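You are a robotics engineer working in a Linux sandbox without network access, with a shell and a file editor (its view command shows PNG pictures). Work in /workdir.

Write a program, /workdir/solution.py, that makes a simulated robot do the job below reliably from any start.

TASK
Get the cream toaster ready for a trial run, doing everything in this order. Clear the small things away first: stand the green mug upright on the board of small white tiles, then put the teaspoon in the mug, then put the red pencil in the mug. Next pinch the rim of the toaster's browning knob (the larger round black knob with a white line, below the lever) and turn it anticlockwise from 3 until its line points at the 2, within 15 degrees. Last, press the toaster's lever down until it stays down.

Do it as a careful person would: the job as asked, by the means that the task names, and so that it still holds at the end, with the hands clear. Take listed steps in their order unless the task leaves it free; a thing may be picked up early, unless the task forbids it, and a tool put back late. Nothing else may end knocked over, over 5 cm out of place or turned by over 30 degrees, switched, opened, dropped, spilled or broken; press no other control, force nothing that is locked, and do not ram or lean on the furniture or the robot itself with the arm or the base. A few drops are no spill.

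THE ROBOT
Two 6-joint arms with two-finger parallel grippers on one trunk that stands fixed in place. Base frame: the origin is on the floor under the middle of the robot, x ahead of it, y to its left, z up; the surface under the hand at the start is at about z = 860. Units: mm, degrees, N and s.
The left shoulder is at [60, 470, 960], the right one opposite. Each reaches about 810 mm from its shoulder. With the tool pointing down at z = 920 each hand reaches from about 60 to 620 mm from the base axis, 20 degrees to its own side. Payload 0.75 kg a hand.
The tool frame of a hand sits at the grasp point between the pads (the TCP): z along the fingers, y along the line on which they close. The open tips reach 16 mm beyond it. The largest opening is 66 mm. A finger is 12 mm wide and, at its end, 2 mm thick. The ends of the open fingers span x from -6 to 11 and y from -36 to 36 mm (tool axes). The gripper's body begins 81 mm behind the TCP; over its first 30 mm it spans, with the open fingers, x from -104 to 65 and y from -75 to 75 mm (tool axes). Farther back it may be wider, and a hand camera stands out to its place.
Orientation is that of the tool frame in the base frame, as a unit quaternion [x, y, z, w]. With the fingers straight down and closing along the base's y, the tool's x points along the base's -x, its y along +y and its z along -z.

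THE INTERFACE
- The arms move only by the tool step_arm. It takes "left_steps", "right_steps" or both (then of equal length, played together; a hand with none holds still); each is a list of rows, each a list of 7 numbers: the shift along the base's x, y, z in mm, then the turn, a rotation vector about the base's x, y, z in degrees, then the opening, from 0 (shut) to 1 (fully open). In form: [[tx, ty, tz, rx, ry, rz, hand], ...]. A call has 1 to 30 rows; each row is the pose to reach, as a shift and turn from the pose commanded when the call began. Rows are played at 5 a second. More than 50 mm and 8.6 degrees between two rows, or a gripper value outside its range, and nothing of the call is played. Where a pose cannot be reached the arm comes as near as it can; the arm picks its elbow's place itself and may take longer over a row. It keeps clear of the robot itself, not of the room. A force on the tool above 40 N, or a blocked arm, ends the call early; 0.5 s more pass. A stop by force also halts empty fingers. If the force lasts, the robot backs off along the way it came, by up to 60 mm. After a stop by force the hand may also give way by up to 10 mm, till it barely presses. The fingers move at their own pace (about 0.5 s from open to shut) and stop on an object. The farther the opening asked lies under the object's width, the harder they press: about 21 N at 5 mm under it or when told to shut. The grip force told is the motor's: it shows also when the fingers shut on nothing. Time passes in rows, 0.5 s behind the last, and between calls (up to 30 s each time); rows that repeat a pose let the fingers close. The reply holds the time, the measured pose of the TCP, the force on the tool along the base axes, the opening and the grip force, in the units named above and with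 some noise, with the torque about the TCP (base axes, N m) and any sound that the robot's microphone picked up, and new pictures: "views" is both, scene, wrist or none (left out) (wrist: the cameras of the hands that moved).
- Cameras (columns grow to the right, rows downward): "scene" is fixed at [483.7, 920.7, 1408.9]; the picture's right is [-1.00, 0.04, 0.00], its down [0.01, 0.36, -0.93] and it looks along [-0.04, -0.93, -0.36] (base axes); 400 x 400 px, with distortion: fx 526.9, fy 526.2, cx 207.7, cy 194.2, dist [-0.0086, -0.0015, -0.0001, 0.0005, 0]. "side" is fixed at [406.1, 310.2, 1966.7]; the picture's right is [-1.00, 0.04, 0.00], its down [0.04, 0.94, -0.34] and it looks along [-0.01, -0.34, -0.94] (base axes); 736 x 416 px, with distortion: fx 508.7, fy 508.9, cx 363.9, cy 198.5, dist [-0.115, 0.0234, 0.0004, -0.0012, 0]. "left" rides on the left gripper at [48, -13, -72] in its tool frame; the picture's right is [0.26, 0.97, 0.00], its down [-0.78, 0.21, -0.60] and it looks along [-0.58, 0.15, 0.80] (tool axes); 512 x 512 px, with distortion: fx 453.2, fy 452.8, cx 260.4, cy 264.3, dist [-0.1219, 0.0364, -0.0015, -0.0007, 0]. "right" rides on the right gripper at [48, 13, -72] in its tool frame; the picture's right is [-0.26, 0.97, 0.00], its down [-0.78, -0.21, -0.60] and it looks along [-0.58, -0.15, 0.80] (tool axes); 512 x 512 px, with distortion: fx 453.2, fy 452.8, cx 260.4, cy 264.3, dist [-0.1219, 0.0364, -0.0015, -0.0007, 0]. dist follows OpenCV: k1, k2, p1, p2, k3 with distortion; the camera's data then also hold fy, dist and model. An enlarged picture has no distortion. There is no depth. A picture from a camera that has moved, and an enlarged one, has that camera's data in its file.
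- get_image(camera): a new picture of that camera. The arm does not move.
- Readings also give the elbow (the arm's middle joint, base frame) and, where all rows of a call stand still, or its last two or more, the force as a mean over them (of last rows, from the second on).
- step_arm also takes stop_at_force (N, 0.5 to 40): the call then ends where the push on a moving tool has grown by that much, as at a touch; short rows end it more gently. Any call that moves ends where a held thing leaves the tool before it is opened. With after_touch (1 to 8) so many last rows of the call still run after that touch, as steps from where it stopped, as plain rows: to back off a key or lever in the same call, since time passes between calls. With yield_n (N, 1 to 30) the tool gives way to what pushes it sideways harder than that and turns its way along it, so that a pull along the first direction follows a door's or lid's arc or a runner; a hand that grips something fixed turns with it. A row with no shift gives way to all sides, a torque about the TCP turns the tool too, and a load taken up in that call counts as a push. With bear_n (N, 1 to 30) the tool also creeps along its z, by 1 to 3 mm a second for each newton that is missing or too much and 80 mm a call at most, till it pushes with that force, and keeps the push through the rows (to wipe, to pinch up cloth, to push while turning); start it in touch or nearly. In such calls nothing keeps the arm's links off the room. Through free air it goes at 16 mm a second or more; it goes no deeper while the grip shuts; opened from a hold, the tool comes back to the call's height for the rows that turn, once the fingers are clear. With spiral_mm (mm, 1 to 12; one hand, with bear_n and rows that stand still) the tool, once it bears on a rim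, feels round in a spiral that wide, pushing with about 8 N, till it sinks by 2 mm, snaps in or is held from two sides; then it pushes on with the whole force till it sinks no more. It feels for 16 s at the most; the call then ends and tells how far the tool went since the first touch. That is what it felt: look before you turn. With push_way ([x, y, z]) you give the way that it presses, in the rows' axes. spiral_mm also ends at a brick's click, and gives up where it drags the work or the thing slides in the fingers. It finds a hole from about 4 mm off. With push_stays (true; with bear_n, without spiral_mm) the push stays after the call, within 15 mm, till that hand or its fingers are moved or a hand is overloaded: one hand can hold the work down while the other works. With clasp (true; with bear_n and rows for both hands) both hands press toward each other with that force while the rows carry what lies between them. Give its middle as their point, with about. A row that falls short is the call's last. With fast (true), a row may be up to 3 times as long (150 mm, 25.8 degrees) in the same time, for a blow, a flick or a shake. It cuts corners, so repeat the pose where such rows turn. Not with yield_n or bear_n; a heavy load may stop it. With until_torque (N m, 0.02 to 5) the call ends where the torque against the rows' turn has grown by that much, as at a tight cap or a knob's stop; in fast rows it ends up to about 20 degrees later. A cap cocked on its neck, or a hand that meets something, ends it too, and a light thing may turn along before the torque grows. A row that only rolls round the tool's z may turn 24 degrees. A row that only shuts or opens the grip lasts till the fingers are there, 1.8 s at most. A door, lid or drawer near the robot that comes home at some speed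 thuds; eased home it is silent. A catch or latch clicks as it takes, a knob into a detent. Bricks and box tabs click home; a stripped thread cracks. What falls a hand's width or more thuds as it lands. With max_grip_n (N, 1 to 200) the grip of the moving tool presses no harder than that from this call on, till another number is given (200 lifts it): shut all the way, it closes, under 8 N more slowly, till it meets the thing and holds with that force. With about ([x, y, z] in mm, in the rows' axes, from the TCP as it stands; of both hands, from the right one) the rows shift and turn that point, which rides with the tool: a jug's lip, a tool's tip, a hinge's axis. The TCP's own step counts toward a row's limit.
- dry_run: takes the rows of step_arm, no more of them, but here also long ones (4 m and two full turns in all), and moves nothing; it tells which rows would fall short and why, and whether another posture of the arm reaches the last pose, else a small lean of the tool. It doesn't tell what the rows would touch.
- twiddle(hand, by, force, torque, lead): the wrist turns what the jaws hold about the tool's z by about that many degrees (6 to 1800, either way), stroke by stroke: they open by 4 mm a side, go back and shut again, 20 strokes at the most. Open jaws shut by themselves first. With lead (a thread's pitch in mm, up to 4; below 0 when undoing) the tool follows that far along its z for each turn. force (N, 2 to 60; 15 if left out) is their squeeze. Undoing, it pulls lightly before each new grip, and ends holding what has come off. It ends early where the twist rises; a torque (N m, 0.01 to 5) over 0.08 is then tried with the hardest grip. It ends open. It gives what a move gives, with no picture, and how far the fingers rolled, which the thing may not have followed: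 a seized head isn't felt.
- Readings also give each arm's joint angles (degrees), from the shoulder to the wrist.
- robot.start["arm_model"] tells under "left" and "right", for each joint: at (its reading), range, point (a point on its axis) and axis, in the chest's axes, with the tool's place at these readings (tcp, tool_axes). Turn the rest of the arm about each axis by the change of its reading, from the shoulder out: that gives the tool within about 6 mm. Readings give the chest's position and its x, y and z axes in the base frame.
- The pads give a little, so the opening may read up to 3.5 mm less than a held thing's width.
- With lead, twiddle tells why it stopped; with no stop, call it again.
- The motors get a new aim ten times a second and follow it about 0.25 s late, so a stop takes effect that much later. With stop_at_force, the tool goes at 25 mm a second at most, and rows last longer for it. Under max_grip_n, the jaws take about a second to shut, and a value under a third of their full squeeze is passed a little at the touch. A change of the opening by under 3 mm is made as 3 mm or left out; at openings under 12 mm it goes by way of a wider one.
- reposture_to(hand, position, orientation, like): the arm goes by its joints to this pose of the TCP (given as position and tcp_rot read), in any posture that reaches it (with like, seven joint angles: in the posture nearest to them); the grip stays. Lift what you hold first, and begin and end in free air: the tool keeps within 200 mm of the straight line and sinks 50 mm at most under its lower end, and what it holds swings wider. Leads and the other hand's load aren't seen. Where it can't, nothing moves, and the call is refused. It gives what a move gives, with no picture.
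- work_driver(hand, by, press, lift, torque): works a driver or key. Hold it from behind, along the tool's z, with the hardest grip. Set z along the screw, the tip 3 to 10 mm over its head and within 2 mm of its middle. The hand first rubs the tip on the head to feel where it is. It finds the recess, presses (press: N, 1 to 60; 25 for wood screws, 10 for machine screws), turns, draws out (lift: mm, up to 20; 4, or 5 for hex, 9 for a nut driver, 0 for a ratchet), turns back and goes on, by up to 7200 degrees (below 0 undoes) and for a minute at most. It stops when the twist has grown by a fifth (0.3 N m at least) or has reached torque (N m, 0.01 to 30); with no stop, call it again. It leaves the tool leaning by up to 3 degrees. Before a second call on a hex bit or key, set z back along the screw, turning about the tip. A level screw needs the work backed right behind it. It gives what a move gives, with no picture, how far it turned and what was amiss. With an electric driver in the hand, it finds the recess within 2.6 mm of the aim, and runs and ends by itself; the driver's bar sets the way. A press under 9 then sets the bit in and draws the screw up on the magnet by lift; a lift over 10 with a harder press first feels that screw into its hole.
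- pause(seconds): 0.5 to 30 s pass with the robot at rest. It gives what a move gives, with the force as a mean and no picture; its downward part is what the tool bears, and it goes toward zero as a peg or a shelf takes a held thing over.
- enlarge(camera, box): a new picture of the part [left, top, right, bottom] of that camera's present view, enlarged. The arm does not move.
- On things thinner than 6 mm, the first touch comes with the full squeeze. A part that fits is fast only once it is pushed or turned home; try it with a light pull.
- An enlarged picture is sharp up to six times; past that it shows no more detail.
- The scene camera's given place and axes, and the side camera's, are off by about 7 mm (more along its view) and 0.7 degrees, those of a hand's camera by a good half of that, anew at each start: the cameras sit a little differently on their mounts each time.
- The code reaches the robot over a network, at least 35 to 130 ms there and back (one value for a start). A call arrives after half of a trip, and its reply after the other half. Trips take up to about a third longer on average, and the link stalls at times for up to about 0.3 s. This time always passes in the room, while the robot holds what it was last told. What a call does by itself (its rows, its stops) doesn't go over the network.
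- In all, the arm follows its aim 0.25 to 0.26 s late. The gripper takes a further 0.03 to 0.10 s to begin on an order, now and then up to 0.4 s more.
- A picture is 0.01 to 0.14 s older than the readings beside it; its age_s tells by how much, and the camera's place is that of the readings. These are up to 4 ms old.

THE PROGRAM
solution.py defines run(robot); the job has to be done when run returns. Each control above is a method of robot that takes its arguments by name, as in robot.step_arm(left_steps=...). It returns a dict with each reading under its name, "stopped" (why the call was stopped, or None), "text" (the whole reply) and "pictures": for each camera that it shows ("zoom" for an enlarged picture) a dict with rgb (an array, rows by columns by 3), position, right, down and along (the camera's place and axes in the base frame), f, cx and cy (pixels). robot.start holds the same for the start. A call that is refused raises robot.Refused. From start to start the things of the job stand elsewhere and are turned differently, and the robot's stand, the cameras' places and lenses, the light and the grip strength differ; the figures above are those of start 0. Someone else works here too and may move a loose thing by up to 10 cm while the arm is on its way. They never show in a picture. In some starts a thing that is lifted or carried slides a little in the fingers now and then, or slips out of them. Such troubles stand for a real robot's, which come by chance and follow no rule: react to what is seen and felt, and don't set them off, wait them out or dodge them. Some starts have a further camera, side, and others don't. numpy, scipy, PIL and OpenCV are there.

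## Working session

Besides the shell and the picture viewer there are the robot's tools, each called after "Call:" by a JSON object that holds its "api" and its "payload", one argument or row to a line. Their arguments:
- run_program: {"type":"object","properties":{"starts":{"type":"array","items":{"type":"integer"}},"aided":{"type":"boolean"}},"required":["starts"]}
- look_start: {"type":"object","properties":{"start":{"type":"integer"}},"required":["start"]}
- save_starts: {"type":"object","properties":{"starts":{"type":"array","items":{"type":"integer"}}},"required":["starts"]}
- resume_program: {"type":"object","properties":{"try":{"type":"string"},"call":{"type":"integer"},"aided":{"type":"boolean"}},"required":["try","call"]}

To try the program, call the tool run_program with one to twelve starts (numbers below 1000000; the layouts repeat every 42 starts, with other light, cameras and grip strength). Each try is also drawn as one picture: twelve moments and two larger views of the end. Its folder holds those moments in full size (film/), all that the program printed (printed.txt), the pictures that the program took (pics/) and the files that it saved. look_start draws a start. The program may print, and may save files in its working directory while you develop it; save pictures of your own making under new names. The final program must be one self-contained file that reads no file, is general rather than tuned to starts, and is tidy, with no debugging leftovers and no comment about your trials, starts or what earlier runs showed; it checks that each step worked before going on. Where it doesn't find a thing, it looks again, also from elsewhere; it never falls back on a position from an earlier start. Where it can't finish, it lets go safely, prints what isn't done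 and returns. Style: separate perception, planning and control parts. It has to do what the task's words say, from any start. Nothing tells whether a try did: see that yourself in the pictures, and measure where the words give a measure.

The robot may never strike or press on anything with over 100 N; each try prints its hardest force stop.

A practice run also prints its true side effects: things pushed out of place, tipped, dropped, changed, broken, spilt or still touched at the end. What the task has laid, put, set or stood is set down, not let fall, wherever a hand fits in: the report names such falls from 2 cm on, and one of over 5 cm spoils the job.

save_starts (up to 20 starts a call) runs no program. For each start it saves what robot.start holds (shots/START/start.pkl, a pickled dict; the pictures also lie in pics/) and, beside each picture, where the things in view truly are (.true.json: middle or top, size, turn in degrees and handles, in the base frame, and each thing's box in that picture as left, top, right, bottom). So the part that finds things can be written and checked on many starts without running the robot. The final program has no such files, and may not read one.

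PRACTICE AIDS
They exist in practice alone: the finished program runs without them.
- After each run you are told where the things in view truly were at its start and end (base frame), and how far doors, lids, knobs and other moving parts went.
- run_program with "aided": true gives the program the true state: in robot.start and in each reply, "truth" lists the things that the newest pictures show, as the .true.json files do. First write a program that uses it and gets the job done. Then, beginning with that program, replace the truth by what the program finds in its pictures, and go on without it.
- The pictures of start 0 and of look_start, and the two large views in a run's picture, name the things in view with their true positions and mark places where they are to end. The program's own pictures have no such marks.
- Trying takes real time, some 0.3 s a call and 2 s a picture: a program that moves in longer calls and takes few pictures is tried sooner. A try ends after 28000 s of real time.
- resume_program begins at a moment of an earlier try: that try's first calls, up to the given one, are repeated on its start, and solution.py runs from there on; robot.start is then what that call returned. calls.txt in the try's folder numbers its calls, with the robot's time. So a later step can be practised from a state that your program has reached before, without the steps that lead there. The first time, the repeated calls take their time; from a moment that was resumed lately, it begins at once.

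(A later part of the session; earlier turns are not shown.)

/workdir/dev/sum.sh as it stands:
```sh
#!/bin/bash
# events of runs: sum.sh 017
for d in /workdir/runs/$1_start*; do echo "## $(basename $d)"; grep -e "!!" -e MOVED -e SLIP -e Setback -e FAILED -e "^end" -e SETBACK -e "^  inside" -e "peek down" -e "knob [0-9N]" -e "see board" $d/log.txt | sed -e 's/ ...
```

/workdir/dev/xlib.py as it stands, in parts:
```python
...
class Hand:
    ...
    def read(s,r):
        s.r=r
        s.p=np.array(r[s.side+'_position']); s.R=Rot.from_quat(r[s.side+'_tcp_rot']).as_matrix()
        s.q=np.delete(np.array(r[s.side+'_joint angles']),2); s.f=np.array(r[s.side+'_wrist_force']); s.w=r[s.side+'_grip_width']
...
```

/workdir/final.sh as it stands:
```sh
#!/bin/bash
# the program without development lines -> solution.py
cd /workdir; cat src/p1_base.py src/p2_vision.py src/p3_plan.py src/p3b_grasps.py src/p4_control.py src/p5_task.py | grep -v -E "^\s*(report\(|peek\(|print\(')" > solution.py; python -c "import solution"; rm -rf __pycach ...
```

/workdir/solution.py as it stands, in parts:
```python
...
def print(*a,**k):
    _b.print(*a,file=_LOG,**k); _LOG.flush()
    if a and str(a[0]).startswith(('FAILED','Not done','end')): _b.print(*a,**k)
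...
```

Call:
{"api": "run_program", "payload": {
  "starts": [149,150,151,152,153,154,155,156,157,158],
  "aided": true
}}

```text
start 149: the program ran to its end; ended at 597 s after 816 calls; force stops 0; side effects: none; picture: runs/049_start149/film.png
truly, at the start (base frame, mm): mug middle [737.0, 170.0, 907.0], turned 10.0 degrees; tile sample board middle [470.0, 305.0, 871.0], turned -90.0 degrees; teaspoon middle [395.0, 102.0, 867.0], turned 91.0 degrees; pencil middle [475.0, -206.0, 864.0], turned 22.0 degrees; toaster browning dial middle [602.0, -25.0, 898.0], turned to 100.0 degrees (shut 0.0, open 250.0); toaster lever middle [711.0, 5.0, 986.0], slid to -0.0 (shut 0.0, open 76.0); marked panel middle [470.0, 595.0, 875.0], turned -90.0 degrees; MDF panel middle [470.0, 885.0, 875.0], turned -90.0 degrees
truly, at the end (base frame, mm): mug middle [485.0, 281.0, 930.0], turned -35.0 degrees; tile sample board middle [470.0, 305.0, 871.0], turned -90.0 degrees; teaspoon middle [491.0, 296.0, 953.0], turned -170.0 degrees; pencil middle [489.0, 285.0, 961.0], turned -4.0 degrees; toaster browning dial middle [601.0, -26.0, 898.0], turned to 50.1 degrees (shut 0.0, open 250.0); toaster lever middle [711.0, 4.0, 911.0], slid to 75.4 (shut 0.0, open 76.0); marked panel middle [470.0, 595.0, 875.0], turned -90.0 degrees
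truly, parts that move: toaster browning dial turns from 0 (shut) to 250 (open) degrees: 100 at the start, 50.1 to 100 on the way, 50.1 at the end; toaster lever slides from 0 (shut) to 76 (open) mm: -0 at the start, -0 to 76 on the way, 75.4 at the end; toaster cancel button slides from 0 (shut) to 2 (open) mm: -0 at the start, -0 to -0 on the way, -0 at the end; vacuum lifter plunger slides from 0 (shut) to 20 (open) mm: -0 at the start, -0 to -0 on the way, -0 at the end; vacuum release button slides from 0 (shut) to 4 (open) mm: -0 at the start, -0 to -0 on the way, -0 at the end
end 816 596.9

start 150: the program ran to its end; ended at 415 s after 204 calls; force stops 0; side effects: none; picture: runs/049_start150/film.png
truly, at the start (base frame, mm): mug middle [573.0, 125.0, 907.0], turned 31.0 degrees; tile sample board middle [353.0, 250.0, 871.0], turned -90.0 degrees; teaspoon middle [323.0, -87.0, 867.0], turned -86.0 degrees; pencil middle [367.0, -238.0, 864.0], turned 90.0 degrees; toaster browning dial middle [485.0, -80.0, 898.0], turned to 100.0 degrees (shut 0.0, open 250.0); toaster lever middle [594.0, -50.0, 986.0], slid to -0.0 (shut 0.0, open 76.0); toaster cancel button middle [488.0, -20.0, 898.0], slid to -0.0 (shut 0.0, open 2.0); toaster middle [625.0, -50.0, 955.0], turned -90.0 degrees; grout sponge middle [553.0, 250.0, 876.0]
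truly, at the end (base frame, mm): mug middle [367.0, 240.0, 930.0], turned -30.0 degrees; tile sample board middle [353.0, 250.0, 871.0], turned -90.0 degrees; teaspoon middle [371.0, 251.0, 952.0], turned -177.0 degrees; pencil middle [369.0, 259.0, 961.0], turned 15.0 degrees; toaster lever middle [593.0, -52.0, 911.0], slid to 75.4 (shut 0.0, open 76.0); marked panel middle [353.0, 540.0, 875.0], turned -90.0 degrees; MDF panel middle [353.0, 830.0, 875.0], turned -90.0 degrees
truly, parts that move: toaster browning dial turns from 0 (shut) to 250 (open) degrees: 100 at the start, 49.6 to 100 on the way, 49.7 at the end; toaster lever slides from 0 (shut) to 76 (open) mm: -0 at the start, -0 to 76 on the way, 75.4 at the end; toaster cancel button slides from 0 (shut) to 2 (open) mm: -0 at the start, -0 to -0 on the way, -0 at the end; vacuum lifter plunger slides from 0 (shut) to 20 (open) mm: -0 at the start, -0 to -0 on the way, -0 at the end; vacuum release button slides from 0 (shut) to 4 (open) mm: -0 at the start, -0 to -0 on the way, -0 at the end
end 204 414.8

start 151: the program ran to its end; ended at 357 s after 174 calls; force stops 0; side effects: none; picture: runs/049_start151/film.png
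truly, at the start (base frame, mm): mug middle [618.0, 101.0, 907.0], turned -110.0 degrees; tile sample board middle [366.0, 166.0, 871.0], turned -90.0 degrees; teaspoon middle [391.0, -103.0, 867.0], turned 134.0 degrees; pencil middle [370.0, -197.0, 864.0], turned -10.0 degrees; toaster browning dial middle [552.0, -95.0, 898.0], turned to 100.0 degrees (shut 0.0, open 250.0); toaster lever middle [661.0, -65.0, 986.0], slid to -0.0 (shut 0.0, open 76.0); marked panel middle [420.0, 525.0, 875.0], turned -90.0 degrees; sanding block middle [620.0, 590.0, 875.0], turned -90.0 degrees
truly, at the end (base frame, mm): mug middle [346.0, 172.0, 930.0], turned 167.0 degrees; tile sample board middle [366.0, 166.0, 871.0], turned -90.0 degrees; teaspoon middle [376.0, 191.0, 956.0], turned -122.0 degrees; pencil middle [348.0, 143.0, 970.0], turned 65.0 degrees; toaster browning dial middle [552.0, -95.0, 898.0], turned to 50.0 degrees (shut 0.0, open 250.0); toaster lever middle [661.0, -65.0, 911.0], slid to 75.4 (shut 0.0, open 76.0); marked panel middle [420.0, 525.0, 875.0], turned -90.0 degrees
truly, parts that move: toaster browning dial turns from 0 (shut) to 250 (open) degrees: 100 at the start, 48.2 to 100 on the way, 50 at the end; toaster lever slides from 0 (shut) to 76 (open) mm: -0 at the start, -0 to 75.9 on the way, 75.4 at the end; toaster cancel button slides from 0 (shut) to 2 (open) mm: -0 at the start, -0 to -0 on the way, -0 at the end; vacuum lifter plunger slides from 0 (shut) to 20 (open) mm: -0 at the start, -0 to -0 on the way, -0 at the end
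end 174 357.0

start 152: the program ran to its end; ended at 423 s after 200 calls; force stops 0; side effects: none; picture: runs/049_start152/film.png
truly, at the start (base frame, mm): mug middle [653.0, 162.0, 907.0], turned 148.0 degrees; tile sample board middle [394.0, 331.0, 871.0], turned -4.0 degrees; teaspoon middle [415.0, 36.0, 867.0], turned -17.0 degrees; pencil middle [396.0, -131.0, 864.0], turned 143.0 degrees; toaster browning dial middle [552.0, -32.0, 898.0], turned to 100.0 degrees (shut 0.0, open 250.0); toaster lever middle [661.0, -2.0, 986.0], slid to -0.0 (shut 0.0, open 76.0); marked panel middle [420.0, 588.0, 875.0], turned -90.0 degrees; MDF panel middle [420.0, 878.0, 875.0], turned -90.0 degrees
truly, at the end (base frame, mm): mug middle [393.0, 344.0, 930.0], turned 77.0 degrees; tile sample board middle [394.0, 331.0, 871.0], turned -4.0 degrees; teaspoon middle [407.0, 339.0, 953.0], turned -152.0 degrees; pencil middle [410.0, 324.0, 962.0], turned 17.0 degrees; toaster browning dial middle [552.0, -32.0, 898.0], turned to 49.8 degrees (shut 0.0, open 250.0); toaster lever middle [661.0, -2.0, 911.0], slid to 75.4 (shut 0.0, open 76.0); marked panel middle [420.0, 588.0, 875.0], turned -90.0 degrees
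truly, parts that move: toaster browning dial turns from 0 (shut) to 250 (open) degrees: 100 at the start, 49.6 to 100.2 on the way, 49.8 at the end; toaster lever slides from 0 (shut) to 76 (open) mm: -0 at the start, -0 to 76 on the way, 75.4 at the end; toaster cancel button slides from 0 (shut) to 2 (open) mm: -0 at the start, -0 to -0 on the way, -0 at the end; vacuum lifter plunger slides from 0 (shut) to 20 (open) mm: -0 at the start, -0 to -0 on the way, -0 at the end; vacuum release button slides from 0 (shut) to 4 (open) mm: -0 at the start, -0 to -0 on the way, -0 at the end
end 200 423.1

start 153: the program ran to its end; ended at 442 s after 218 calls; force stops 0; side effects: none; picture: runs/049_start153/film.png
truly, at the start (base frame, mm): mug middle [596.0, 19.0, 907.0], turned 159.0 degrees; tile sample board middle [438.0, 201.0, 871.0], turned -174.0 degrees; teaspoon middle [318.0, -87.0, 867.0], turned 77.0 degrees; pencil middle [367.0, -233.0, 864.0], turned -146.0 degrees; toaster browning dial middle [552.0, -171.0, 898.0], turned to 100.0 degrees (shut 0.0, open 250.0); toaster lever middle [661.0, -141.0, 986.0], slid to -0.0 (shut 0.0, open 76.0); marked panel middle [420.0, 449.0, 875.0], turned -90.0 degrees; toaster cancel button middle [555.0, -111.0, 898.0], slid to -0.0 (shut 0.0, open 2.0); MDF panel middle [420.0, 739.0, 875.0], turned -90.0 degrees; sanding block middle [620.0, 540.0, 875.0], turned -90.0 degrees
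truly, at the end (base frame, mm): mug middle [428.0, 187.0, 930.0], turned -131.0 degrees; tile sample board middle [438.0, 201.0, 871.0], turned -174.0 degrees; teaspoon middle [433.0, 190.0, 948.0], turned 24.0 degrees; pencil middle [445.0, 201.0, 975.0], turned 180.0 degrees; toaster browning dial middle [551.0, -172.0, 898.0], turned to 49.9 degrees (shut 0.0, open 250.0); toaster lever middle [661.0, -141.0, 911.0], slid to 75.4 (shut 0.0, open 76.0); MDF panel middle [420.0, 739.0, 875.0], turned -90.0 degrees; marked panel middle [420.0, 449.0, 875.0], turned -90.0 degrees
truly, parts that move: toaster browning dial turns from 0 (shut) to 250 (open) degrees: 100 at the start, 49.8 to 100.1 on the way, 49.9 at the end; toaster lever slides from 0 (shut) to 76 (open) mm: -0 at the start, -0 to 75.4 on the way, 75.4 at the end; toaster cancel button slides from 0 (shut) to 2 (open) mm: -0 at the start, -0 to -0 on the way, -0 at the end; vacuum lifter plunger slides from 0 (shut) to 20 (open) mm: -0 at the start, -0 to -0 on the way, -0 at the end; vacuum release button slides from 0 (shut) to 4 (open) mm: -0 at the start, -0 to -0 on the way, -0 at the end
end 218 441.9

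start 154: the program ran to its end; ended at 482 s after 228 calls; force stops 0; side effects: none; picture: runs/049_start154/film.png
truly, at the start (base frame, mm): mug middle [580.0, 121.0, 907.0], turned 82.0 degrees; tile sample board middle [388.0, 250.0, 871.0], turned -90.0 degrees; teaspoon middle [373.0, 27.0, 867.0], turned 110.0 degrees; pencil middle [356.0, -124.0, 864.0], turned 37.0 degrees; toaster browning dial middle [520.0, -80.0, 898.0], turned to 100.0 degrees (shut 0.0, open 250.0); toaster lever middle [629.0, -50.0, 986.0], slid to -0.0 (shut 0.0, open 76.0)
truly, at the end (base frame, mm): mug middle [373.0, 254.0, 930.0], turned 170.0 degrees; tile sample board middle [388.0, 250.0, 871.0], turned -90.0 degrees; teaspoon middle [412.0, 257.0, 954.0], turned -167.0 degrees; pencil middle [410.0, 251.0, 961.0], turned 5.0 degrees; toaster browning dial middle [519.0, -80.0, 898.0], turned to 49.7 degrees (shut 0.0, open 250.0); toaster lever middle [629.0, -50.0, 911.0], slid to 75.4 (shut 0.0, open 76.0); marked panel middle [388.0, 540.0, 875.0], turned -90.0 degrees; MDF panel middle [388.0, 830.0, 875.0], turned -90.0 degrees
truly, parts that move: toaster browning dial turns from 0 (shut) to 250 (open) degrees: 100 at the start, 48.9 to 100 on the way, 49.7 at the end; toaster lever slides from 0 (shut) to 76 (open) mm: -0 at the start, -0 to 75.8 on the way, 75.4 at the end; toaster cancel button slides from 0 (shut) to 2 (open) mm: -0 at the start, -0 to -0 on the way, -0 at the end; vacuum lifter plunger slides from 0 (shut) to 20 (open) mm: -0 at the start, -0 to -0 on the way, -0 at the end; vacuum release button slides from 0 (shut) to 4 (open) mm: -0 at the start, -0 to -0 on the way, -0 at the end
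end 228 481.6

start 155: the program ran to its end; ended at 484 s after 219 calls; force stops 0; side effects: none; picture: runs/049_start155/film.png
truly, at the start (base frame, mm): mug middle [650.0, 203.0, 907.0], turned -162.0 degrees; tile sample board middle [379.0, 347.0, 871.0], turned -5.0 degrees; teaspoon middle [389.0, 102.0, 867.0], turned 168.0 degrees; pencil middle [429.0, -86.0, 864.0], turned -129.0 degrees; toaster browning dial middle [552.0, -8.0, 898.0], turned to 100.0 degrees (shut 0.0, open 250.0); toaster lever middle [661.0, 22.0, 986.0], slid to -0.0 (shut 0.0, open 76.0); toaster cancel button middle [555.0, 52.0, 898.0], slid to -0.0 (shut 0.0, open 2.0)
truly, at the end (base frame, mm): mug middle [363.0, 358.0, 930.0], turned 135.0 degrees; tile sample board middle [379.0, 347.0, 871.0], turned -5.0 degrees; teaspoon middle [394.0, 356.0, 952.0], turned -152.0 degrees; pencil middle [395.0, 348.0, 960.0], turned -167.0 degrees; toaster browning dial middle [551.0, -9.0, 898.0], turned to 50.0 degrees (shut 0.0, open 250.0); toaster lever middle [661.0, 21.0, 911.0], slid to 75.4 (shut 0.0, open 76.0); marked panel middle [420.0, 612.0, 875.0], turned -90.0 degrees
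truly, parts that move: toaster browning dial turns from 0 (shut) to 250 (open) degrees: 100 at the start, 50 to 100.9 on the way, 50 at the end; toaster lever slides from 0 (shut) to 76 (open) mm: -0 at the start, -0 to 76 on the way, 75.4 at the end; toaster cancel button slides from 0 (shut) to 2 (open) mm: -0 at the start, -0 to -0 on the way, -0 at the end; vacuum lifter plunger slides from 0 (shut) to 20 (open) mm: -0 at the start, -0 to -0 on the way, -0 at the end; vacuum release button slides from 0 (shut) to 4 (open) mm: -0 at the start, -0 to -0 on the way, -0 at the end
end 219 483.6

start 156: the program ran to its end; ended at 424 s after 203 calls; force stops 0; side effects: none; picture: runs/049_start156/film.png
truly, at the start (base frame, mm): mug middle [630.0, 84.0, 907.0], turned -93.0 degrees; tile sample board middle [357.0, 218.0, 871.0], turned -92.0 degrees; teaspoon middle [456.0, -29.0, 867.0], turned 121.0 degrees; pencil middle [336.0, -118.0, 864.0], turned 114.0 degrees; toaster browning dial middle [551.0, -125.0, 898.0], turned to 100.0 degrees (shut 0.0, open 250.0); toaster lever middle [661.0, -95.0, 986.0], slid to -0.0 (shut 0.0, open 76.0); marked panel middle [420.0, 495.0, 875.0], turned -90.0 degrees; toaster cancel button middle [555.0, -65.0, 898.0], slid to -0.0 (shut 0.0, open 2.0)
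truly, at the end (base frame, mm): mug middle [377.0, 212.0, 930.0], turned -39.0 degrees; tile sample board middle [357.0, 218.0, 871.0], turned -92.0 degrees; teaspoon middle [339.0, 210.0, 956.0], turned 15.0 degrees; pencil middle [382.0, 221.0, 961.0], turned -17.0 degrees; toaster browning dial middle [551.0, -126.0, 898.0], turned to 49.9 degrees (shut 0.0, open 250.0); toaster lever middle [661.0, -95.0, 911.0], slid to 75.4 (shut 0.0, open 76.0); marked panel middle [420.0, 495.0, 875.0], turned -90.0 degrees; MDF panel middle [420.0, 785.0, 875.0], turned -90.0 degrees
truly, parts that move: toaster browning dial turns from 0 (shut) to 250 (open) degrees: 100 at the start, 48.5 to 100.2 on the way, 49.9 at the end; toaster lever slides from 0 (shut) to 76 (open) mm: -0 at the start, -0 to 76 on the way, 75.4 at the end; toaster cancel button slides from 0 (shut) to 2 (open) mm: -0 at the start, -0 to -0 on the way, -0 at the end; vacuum lifter plunger slides from 0 (shut) to 20 (open) mm: -0 at the start, -0 to -0 on the way, -0 at the end; vacuum release button slides from 0 (shut) to 4 (open) mm: -0 at the start, -0 to -0 on the way, -0 at the end
end 203 424.4

start 157: the program ran to its end; ended at 518 s after 241 calls; force stops 0; side effects: none; picture: runs/049_start157/film.png
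truly, at the start (base frame, mm): mug middle [600.0, 39.0, 907.0], turned 27.0 degrees; tile sample board middle [402.0, 181.0, 871.0], turned 93.0 degrees; teaspoon middle [363.0, -54.0, 867.0], turned -168.0 degrees; pencil middle [370.0, -306.0, 864.0], turned -168.0 degrees; toaster browning dial middle [552.0, -167.0, 898.0], turned to 100.0 degrees (shut 0.0, open 250.0); toaster lever middle [661.0, -137.0, 986.0], slid to -0.0 (shut 0.0, open 76.0); marked panel middle [420.0, 453.0, 875.0], turned -90.0 degrees; toaster cancel button middle [555.0, -107.0, 898.0], slid to -0.0 (shut 0.0, open 2.0); MDF panel middle [420.0, 743.0, 875.0], turned -90.0 degrees
truly, at the end (base frame, mm): mug middle [418.0, 173.0, 930.0], turned -29.0 degrees; tile sample board middle [402.0, 181.0, 871.0], turned 93.0 degrees; teaspoon middle [423.0, 190.0, 954.0], turned -153.0 degrees; pencil middle [421.0, 183.0, 961.0], turned 7.0 degrees; toaster browning dial middle [551.0, -169.0, 898.0], turned to 49.8 degrees (shut 0.0, open 250.0); toaster lever middle [660.0, -138.0, 911.0], slid to 75.4 (shut 0.0, open 76.0); marked panel middle [420.0, 453.0, 875.0], turned -90.0 degrees; MDF panel middle [420.0, 743.0, 875.0], turned -90.0 degrees
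truly, parts that move: toaster browning dial turns from 0 (shut) to 250 (open) degrees: 100 at the start, 49.7 to 100 on the way, 49.8 at the end; toaster lever slides from 0 (shut) to 76 (open) mm: -0 at the start, -0 to 76 on the way, 75.4 at the end; toaster cancel button slides from 0 (shut) to 2 (open) mm: -0 at the start, -0 to -0 on the way, -0 at the end; vacuum lifter plunger slides from 0 (shut) to 20 (open) mm: -0 at the start, -0 to -0 on the way, -0 at the end; vacuum release button slides from 0 (shut) to 4 (open) mm: -0 at the start, -0 to -0 on the way, -0 at the end
end 241 518.2

start 158: the program ran to its end; ended at 355 s after 192 calls; force stops 0; side effects: none; picture: runs/049_start158/film.png
truly, at the start (base frame, mm): mug middle [593.0, -63.0, 907.0], turned 169.0 degrees; tile sample board middle [411.0, 61.0, 871.0], turned -88.0 degrees; teaspoon middle [400.0, -157.0, 867.0], turned 104.0 degrees; pencil middle [486.0, -310.0, 864.0], turned 89.0 degrees; toaster browning dial middle [551.0, -280.0, 898.0], turned to 100.0 degrees (shut 0.0, open 250.0); toaster lever middle [661.0, -250.0, 986.0], slid to -0.0 (shut 0.0, open 76.0); marked panel middle [420.0, 340.0, 875.0], turned -90.0 degrees; MDF panel middle [420.0, 630.0, 875.0], turned -90.0 degrees; toaster cancel button middle [555.0, -220.0, 898.0], slid to -0.0 (shut 0.0, open 2.0); sanding block middle [620.0, 490.0, 875.0], turned -90.0 degrees
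truly, at the end (base frame, mm): mug middle [402.0, 58.0, 930.0], turned -169.0 degrees; tile sample board middle [411.0, 61.0, 871.0], turned -88.0 degrees; teaspoon middle [442.0, 71.0, 955.0], turned -161.0 degrees; pencil middle [438.0, 61.0, 960.0], turned -176.0 degrees; toaster browning dial middle [551.0, -280.0, 898.0], turned to 50.3 degrees (shut 0.0, open 250.0); toaster lever middle [660.0, -250.0, 911.0], slid to 75.4 (shut 0.0, open 76.0); marked panel middle [420.0, 340.0, 875.0], turned -90.0 degrees; MDF panel middle [420.0, 630.0, 875.0], turned -90.0 degrees
truly, parts that move: toaster browning dial turns from 0 (shut) to 250 (open) degrees: 100 at the start, 47.1 to 100.5 on the way, 50.3 at the end; toaster lever slides from 0 (shut) to 76 (open) mm: -0 at the start, -0 to 76 on the way, 75.4 at the end; toaster cancel button slides from 0 (shut) to 2 (open) mm: -0 at the start, -0 to -0 on the way, -0 at the end; vacuum lifter plunger slides from 0 (shut) to 20 (open) mm: -0 at the start, -0 to -0 on the way, -0 at the end; vacuum release button slides from 0 (shut) to 4 (open) mm: -0 at the start, -0 to -0 on the way, -0 at the end
end 192 354.6
```

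```bash
cd /workdir; dev/sum.sh 049; grep -e droop runs/049_start*/log.txt | cut -c15-17,26-; cat runs/049_start149/log.txt | cut -c1-160 | grep -v -e feel -e push | head -70
```

```text
## 049_start149
Setback: the tile board does not show well enough to calibrate the arms.; MOVED mug [737, 170, 907] [753, 177, 936] calls 607 608 tilt 30; inside spoon 1 True; inside pencil 1 True; knob 100; knob 76; knob 76; knob 52;end 816 596.9;
## 049_start150
 inside spoon 0.98 True; inside pencil 1 True; knob 100; knob 50;end 204 414.8;
## 049_start151
 MOVED mug [618, 101, 907] [623, 98, 909] calls 39 40 tilt 2; inside spoon 1 True; inside pencil 0.73 True; knob 102; knob 48;end 174 357;
## 049_start152
 MOVED mug [653, 162, 907] [654, 153, 913] calls 42 43 tilt 11; MOVED spoon [415, 36, 867] [409, 88, 867] calls 79 80 tilt 7;Setback: the spoon is no longer where it was.; inside spoon 0.8 True; inside pencil 1 True; knob 100; knob 50;end 200 423.1;
## 049_start153
 inside spoon 0.86 True; MOVED pencil [367, -233, 864] [358, -296, 864] calls 98 99 tilt 20;Setback: the pencil is no longer where it was.; MOVED pencil [331, -103, 864] [324, -104, 864] calls 146 147 tilt 38; inside pencil 0.9 True; knob 98; knob 52;end 218 441.9;
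## 049_start154
 MOVED mug [580, 121, 907] [519, 108, 907] calls 39 40 tilt 0;Setback: the mug is no longer where it was.; inside spoon 0.91 True; inside pencil 1 True; knob 100; knob 48;end 228 481.6;
## 049_start155
 inside spoon 0.91 True; inside pencil 1 True; knob 100; knob 48;end 219 483.6;
## 049_start156
 MOVED mug [630, 84, 907] [624, 82, 909] calls 41 42 tilt 2; inside spoon 0.37 True; inside spoon 1 True; MOVED pencil [336, -118, 864] [329, -122, 864] calls 136 137 tilt 22; inside pencil 1 True; knob 102; knob 48;end 203 424.4;
## 049_start157
 MOVED mug [600, 39, 907] [519, -3, 907] calls 34 35 tilt 0;Setback: the mug is no longer where it was.; inside spoon 0.98 True; inside pencil 1 True; knob 100; knob 48;end 241 518.2;
## 049_start158
 !! call 71 row 7 (right hand): SLIP; SLIP spoon [411.2, -203.4, 946.6] [('mug', [402, 58, 930], 0), ('teaspoon', [398, -164, 867], 13), ('pencil', [486, -310, 864], 0)];Setback: the right arm reports: stopped in row 7 (right hand): SLIP; inside spoon 0.81 True; inside pencil 1 True; knob 104; knob 52;end 192 354.6;
149:   droop -1.0 slide 0.0 aside -6.0 fit 0.75 at0 0.75
149:   droop 0.0 slide 0.0 aside -3.0 fit 0.95 at0 0.95
150:   droop 0.0 slide 8.0 aside 0.0 fit 0.79 at0 0.79
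150:   droop 0.0 slide 8.0 aside -2.0 fit 0.97 at0 0.97
151:   droop 0.0 slide 0.0 aside 1.0 fit 0.92 at0 0.92
151:   droop -1.0 slide 8.0 aside -1.0 fit 0.90 at0 0.90
152:   droop 1.0 slide 0.0 aside 3.0 fit 0.73 at0 0.73
152:   droop 0.0 slide 0.0 aside -1.0 fit 0.99 at0 0.99
153:   droop 1.0 slide 0.0 aside 1.0 fit 0.76 at0 0.76
153:   droop 0.0 slide 0.0 aside 4.0 fit 0.95 at0 0.95
154:   droop 1.0 slide -8.0 aside 0.0 fit 0.90 at0 0.90
154:   droop 0.0 slide 0.0 aside -1.0 fit 0.97 at0 0.97
155:   droop -1.0 slide 0.0 aside -1.0 fit 0.82 at0 0.82
155:   droop 0.0 slide 8.0 aside -1.0 fit 0.93 at0 0.93
156:   droop 1.0 slide 0.0 aside 1.0 fit 0.86 at0 0.86
156:   droop 1.0 slide 8.0 aside -1.0 fit 0.98 at0 0.98
157:   droop 2.0 slide 8.0 aside 1.0 fit 0.90 at0 0.90
157:   droop 0.0 slide 8.0 aside -3.0 fit 0.97 at0 0.97
158:   droop 1.0 slide 0.0 aside 3.0 fit 0.79 at0 0.79
158:   droop -1.0 slide 8.0 aside -1.0 fit 0.99 at0 0.99
== getting the bearings 0 0
   see hint board v0s 0.95 d1373 el35 [  6.7 -13.4   0.    0.9]
Setback: the tile board does not show well enough to calibrate the arms.
   see hint board v0s 0.95 d1373 el35 [  6.7 -13.4   0.    0.9]
  misfits [ 4.8  5.3  6.7  5.6  8.3  1.9  8.1  2.   3.6  2.4 16.5  3.3  0.6  0.8  1.1  2.1  0.6]
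   board [ 4.9 -5.2  0.  -0.8] [array([-0.4,  0.3, -0.4,  2.7, -1.2,  0.6]), array([-1.1, -0.2,  0.1,  1.3,  1.7,  1.7])]
== finding the toaster 596 232.4
   see hint toaster v0s 0.96 d1663 el29 [ 7.7 -5.7  0.   0.3]
   see toaster v40r 0.63 d424 el54 [-0.5 -7.4  0.  -1.1]
== standing the mug on the tile board 598 236.5
   see hint mug v0s 0.66 d1514 el32 [ 9.6 -4.5  0.  -3.7]
   see mug v41l 0.90 d315 el68 [ 4.6 -7.6  0.  -2.4]
  plan carry the mug left 77 tilt 42 lean 32 [ 24.  45.  54.  19.  31. 113.]
   see rim mug v42l 0.71 d239 el67 [ 4.1 -7.6  0.  -2.4]
   MOVED mug [737.0, 170.0, 907.0] [753.0, 177.0, 936.0] calls 607 608 tilt 30 hands [682.2, 153.4, 945.7] [254.6, -606.4, 1187.0]
  width 5.2
    eased -11.8 [-14.0, 0.2, 1.9]
   see mug v43l 0.59 d302 el64 [ 5.1 -5.8  0.  -0.8]
== putting the teaspoon in the mug 626 280.6
   see hint spoon v0s 0.52 d1552 el31 [ 5.9 -8.   0.  -0.5]
   see spoon v44l 0.63 d246 el77 [ 2.6 -4.6  0.  -1.9]
  plan put the spoon in the mug left 38 tilt 0 lean 0 [ 51.  41.  63.  -0.  76. 140.]
    eased 1.1 [-13.8, 19.8, 0.6]
  width 7.6
  plan put the spoon in the mug left 30 tilt 0 lean 75 [ 50.  -2. 109. -80.  67. -78.]
  watch 47 None
   droop -1.0 slide 0.0 aside -6.0 fit 0.75 at0 0.75
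   see confirm mug v48s 0.72 d1380 el35 [ 8.8 -9.4  0.  -4.9]
  lowered spoon -0.0
   see mug v49l 0.71 d293 el56 [ 5.2 -7.9  0.   2.6]
  inside spoon 1.0 True
== putting the pencil in the mug 670 336.2
   see hint pencil v0s 0.10 d1818 el26 [11.7 -5.4  0.   2.1]
   see pencil v50r 0.96 d270 el78 [ 2.4 -3.1  0.  -0.6]
  plan shift the pencil right 53 tilt 10 lean 0 [ 34.  18. 103.  -3.  50.  15.]
  plan shift the pencil right 53 tilt 10 lean 0 [ 34.  18. 103.  -3.  50.  15.]
    eased -0.5 [-10.0, -6.0, 7.0]
  width 5.9
    eased -0.6 [9.5, 7.1, 7.2]
   see pencil v53r 0.82 d275 el72 [-0.7 20.7  0.  -1.4]
   see pencil v54r 0.92 d266 el80 [-0.8  2.   0.  -1.3]
  plan put the pencil in the mug left 32 tilt 20 lean 0 [ 44.  40.  66.  16.  60. -52.]
    eased 0.5 [12.5, -11.2, -2.1]
  width 5.9
  plan put the pencil in the mug left 21 tilt 20 lean 85 [ 52.  -5.  99. -65.  72. -94.]
  watch 57 None
   droop 0.0 slide 0.0 aside -3.0 fit 0.95 at0 0.95
   see confirm mug v58s 0.70 d1380 el35 [ 8.6 -9.1  0.  -5. ]
  lowered pencil 13.7
   see mug v59l 0.68 d289 el53 [ 5.3 -7.7  0.   3.7]
  inside pencil 1.0 True
== turning the knob to 2 736 458.5
  plan turn the knob right 38 tilt 72 lean 0 [ 49.  48.  71. -99.  36. 150.]
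   see toaster v60r 0.89 d284 el39 [ 1.4 -6.3  0.  -0.5]
  knob 100.0
  plan turn the knob right 38 tilt 72 lean 0 [  49.   48.   71. -100.   35.  150.]
    eased 2.3 [16.0, 17.8, -9.2]
  width 23.2
   see toaster v61r 0.89 d286 el35 [ 4.  -6.9  0.   0.5]
  knob 76.0
  plan turn the knob right 39 tilt 69 lean 0 [ 48.  48.  71. -94.  33. 140.]
   see toaster v62r 0.91 d287 el36 [ 2.6 -6.6  0.   0.5]
  knob 76.0
  plan turn the knob right 29 tilt 69 lean 0 [ 48.  47.  71. -95.  33. 142.]
    eased 2.4 [15.4, 18.1, -7.9]
  width 23.2
   ~~ call 773 ['heard: click']
   see toaster v63r 0.92 d278 el35 [ 3.7 -6.9  0.   0.5]
  knob 52.0
== pressing the lever down 778 536.9
```

```bash
cd /workdir && ./final.sh && awk 'length>120' solution.py | wc -l && awk 'length>125 {print FILENAME":"NR": "length}' solution.py | tr '\n' ' '; python -m pyflakes solution.py 2>&1 | head; python - <<'EOF'
import re,ast
s=open('/workdir/solution.py').read()
t=ast.parse(s)
names=[]
for n in ast.walk(t):
    if isinstance(n,(ast.FunctionDef,ast.ClassDef)): names.append(n.name)
for n in t.body:
    if isinstance(n,ast.Assign):
        for x in ast.walk(n.targets[0]):
            if isinstance(x,ast.Name): names.append(x.id)
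print([n for n in names if len(re.findall(r'\b'+n+r'\b',s))<2])
# unused args
for n in ast.walk(t):
    if isinstance(n,ast.FunctionDef):
        used={x.id for x in ast.walk(n) if isinstance(x,ast.Name)}
        u=[a.arg for a in n.args.args if a.arg not in used and a.arg!='self']
        if u: print(n.name,u)
        st={x.id for x in ast.walk(n) if isinstance(x,ast.Name) and isinstance(x.ctx,ast.Store)}-{x.id for x in ast.walk(n) if isinstance(x,ast.Name) and isinstance(x.ctx,ast.Load)}-{'_'}
        if st: print(n.name,'unused',st)
        if n.end_lineno-n.lineno>34: print('long',n.name,n.end_lineno-n.lineno)
print(re.findall(r'\n{4,}.*',s))
print([l for l in s.split('\n') if 'print(' in l])
EOF
grep -n -i -E "trial|start [0-9]|earlier|debug|todo" solution.py
```

```text
1816 solution.py
30
solution.py:412: 128 solution.py:447: 126 solution.py:764: 126 solution.py:959: 130 solution.py:1049: 126 solution.py:1187: 127 solution.py:1189: 132 solution.py:1285: 127 solution.py:1290: 126 solution.py:1291: 129 solution.py:1430: 132 
python3.13: No module named pyflakes
[]
find_board ['_ground']
['\n\n\n\n# ------------------------------------------------------------------------------------------ holds', '\n\n\n\n# ======================================================================================================']
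['                print(f"Setback: {trouble}.")', '    print("Not done: " + "; ".join(step[0] for step in steps) + "." if steps else "The toaster is ready.")']
302:    def poses(trials):
303:        x, y, yaw = trials.T
311:    trials = (spots[:, None] + grid([0], [0], yaws if len(yaws) else [0])).reshape(-1, 3)
316:        fits = scores(view, pattern, poses(trials), stride[0] / 3, count)
317:        best = trials[np.argsort(-fits)[:keep]]
321:        trials = np.unique((best[:, None] + around * stride).reshape(-1, 3).round(3), axis=0)
486:    trials = shift(slide, 0, aside) @ drooped(stick, droop)
487:    fits = np.minimum(*[scores(views[1], pattern, pose @ trials, 1.0) for pose in poses])
```

```bash
cd /workdir && for f in src/p*.py; do awk -v f=$f 'length>120 && $0 !~ /^ *(print\(\047|report\(|peek\()/ {print f":"NR":"$0}' $f; done; head -3 src/p3b_grasps.py | cat -A | cut -c1-30; tail -2 src/p3_plan.py | cat -A | cut -c1-30; head -4 src/p5_task.py | cat -A | cut -c1-30; tail -2 src/p4_control.py | cat -A | cut -c1-30
```

```text
src/p1_base.py:51:SPOON_SHAPE = np.array([(-70, 2.2, 1.5), (-66, 4.4, 1.5), (-58, 4.6, 1.5), (-45, 4.2, 2.5), (-25, 3.3, 5), (0, 2.5, 8.5),
src/p1_base.py:52:                        (21, 2.3, 11.5), (26, 4.3, 10), (30, 8.2, 10), (35, 11.7, 9.5), (41, 13.7, 9.5), (47, 14.2, 9.5),
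src/p2_vision.py:43:        self.valid = (cv2.undistort(np.ones(self.rgb.shape[:2], np.float32), matrix, distortion) > 0.99).astype(np.uint8)
src/p2_vision.py:129:        return placed(x, y, ground(x, y), yaw if len(yaws) else np.degrees(np.arctan2(view.eye[1] - y, view.eye[0] - x)))
src/p2_vision.py:223:    """The mug's rim near a pose, even if partly hidden: the pose that fits, and the share of the lip that shows there."""
src/p2_vision.py:237:    body = [("grey", 0.3, inside), ("green", -0.5, inside), ("green", 0.3, wall), ("grey", -0.2, wall), ("green", -0.2, beside)]
src/p2_vision.py:257:        total = total + weight * ((view.sample(view.cues["green"], points) - expected) * beside * view.shows(points)).sum(1)
src/p2_vision.py:272:    return search(view, [(stick.cue, 1.0, body[within]), (stick.cue, -2.0, np.vstack([beside, ends]))], area, ground, yaws, 8)
src/p2_vision.py:282:    pattern = [("edge", 0.5, strokes(-68, 22, 2)), ("edge", 0.5, strokes(24, 69, 1)), ("edge", -0.3, strokes(-90, -74, 2))]
src/p2_vision.py:332:    return view.shows(points) & (np.max([view.sample(view.cues[cue], points) for cue in ("grey", "green", "red")], 0) < 0.6)
src/p2_vision.py:383:        pose, score = search(view, fine, area_around(origin(pose), reach), ground, yaw_of(pose) + np.arange(-12, 13, 3), 2)
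src/p3_plan.py:150:            blocks["contents"] = Block(poses["mug"], (MUG_RADIUS + jutting / 2,) * 2, rim + jutting, MUG_RADIUS + jutting / 2)
src/p3_plan.py:241:    slopes = np.stack([step_between(seen(0 * spread), seen(error)) * (1, 1, 1, 3, 3, 3) for error in np.diag(spread)], -1)
src/p3b_grasps.py:101:    return strain(chain, room, np.concatenate([raised(picks, STICK_LIFT)[..., None, :, :], from_above(picks)], -3), STICK_OPENING)
src/p3b_grasps.py:105:    """Bring a held stick over the mug, side-on to the other hand's camera, and lower it front end first to the floor."""
src/p3b_grasps.py:133:    corners = [origin(pose) for pose in poses.values()] + list(carry(poses["toaster"], grid((20, 250), (-40, 100), [0])))
src/p3b_grasps.py:191:    cost, hold = cheapest(strain(chain, room, stations @ holds[:, None], 0.0) + ((pitch - 52) / 8) ** 2 + (azimuth / 12) ** 2)
src/p4_control.py:122:                raise (Blocked if "force on the tool" in trouble else Setback)(f"the {self.side} arm reports: {trouble}")
src/p4_control.py:137:            for joints, push in stairs(last, goal, self.heading, 2.5 if free else 0.8) if by_turns else [(goal, self.heading)]:
src/p4_control.py:139:                step = step_between(previous, self.chain.forward(joints - self.chain.offsets - self._lag(joints, push) + self.lean))
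src/p5_task.py:11:TOASTER_POINTS = np.array([(-5, -15, 24), (-5, -15, 52), (-5, 15, 24), (0, 68, 37), (0, 30, 80), (0, 30, 120), (-16, 30, 162)])
src/p5_task.py:14:    "board": Sight(find_board, 0.5, find_board, 0.5, 180, grid((-110, 0, 110), (-80, 0, 80), [0]), (320, 68, ALL_ROUND)),
src/p5_task.py:16:    "spoon": Sight(find_spoon, 0.3, find_spoon, 0.56, 180, grid(np.linspace(-78, 78, 9), (-8, 8), [0]), (250, 80, ALL_ROUND)),
src/p5_task.py:17:    "pencil": Sight(find_pencil, 0.1, find_pencil, 0.55, 180, grid(np.linspace(-92, 92, 9), (-4, 4), [0]), (270, 80, ALL_ROUND)),
src/p5_task.py:122:                view = self.look(self.arms, carry(board, SIGHTS["board"].points), (300, 72, (azimuth - 50, azimuth + 50)))
src/p5_task.py:159:                    view = self.look(arms or self.arms, carry(guess, sight.points), (distance, elevation, azimuths + yaw_of(guess)))
src/p5_task.py:341:        onward = np.min([direct_costs(arm.chain, self.room(arm), stick, places, mug)[0] for arm in self.arms], (0, 2, 3))
src/p5_task.py:366:        """Hold a stick upright over the mug, allowing for any turn that it has made in the fingers; returns the plan."""
src/p5_task.py:548:                ("putting the teaspoon in the mug", lambda: self.move_stick("spoon"), lambda: self.stick_in_mug("spoon")),
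src/p5_task.py:549:                ("putting the pencil in the mug", lambda: self.move_stick("pencil"), lambda: self.stick_in_mug("pencil")),
$
$
# ----------------------------
    return np.linalg.slogdet(n
$
$
$
# ============================
# Looking and travelling$
        return self.width$
$
```

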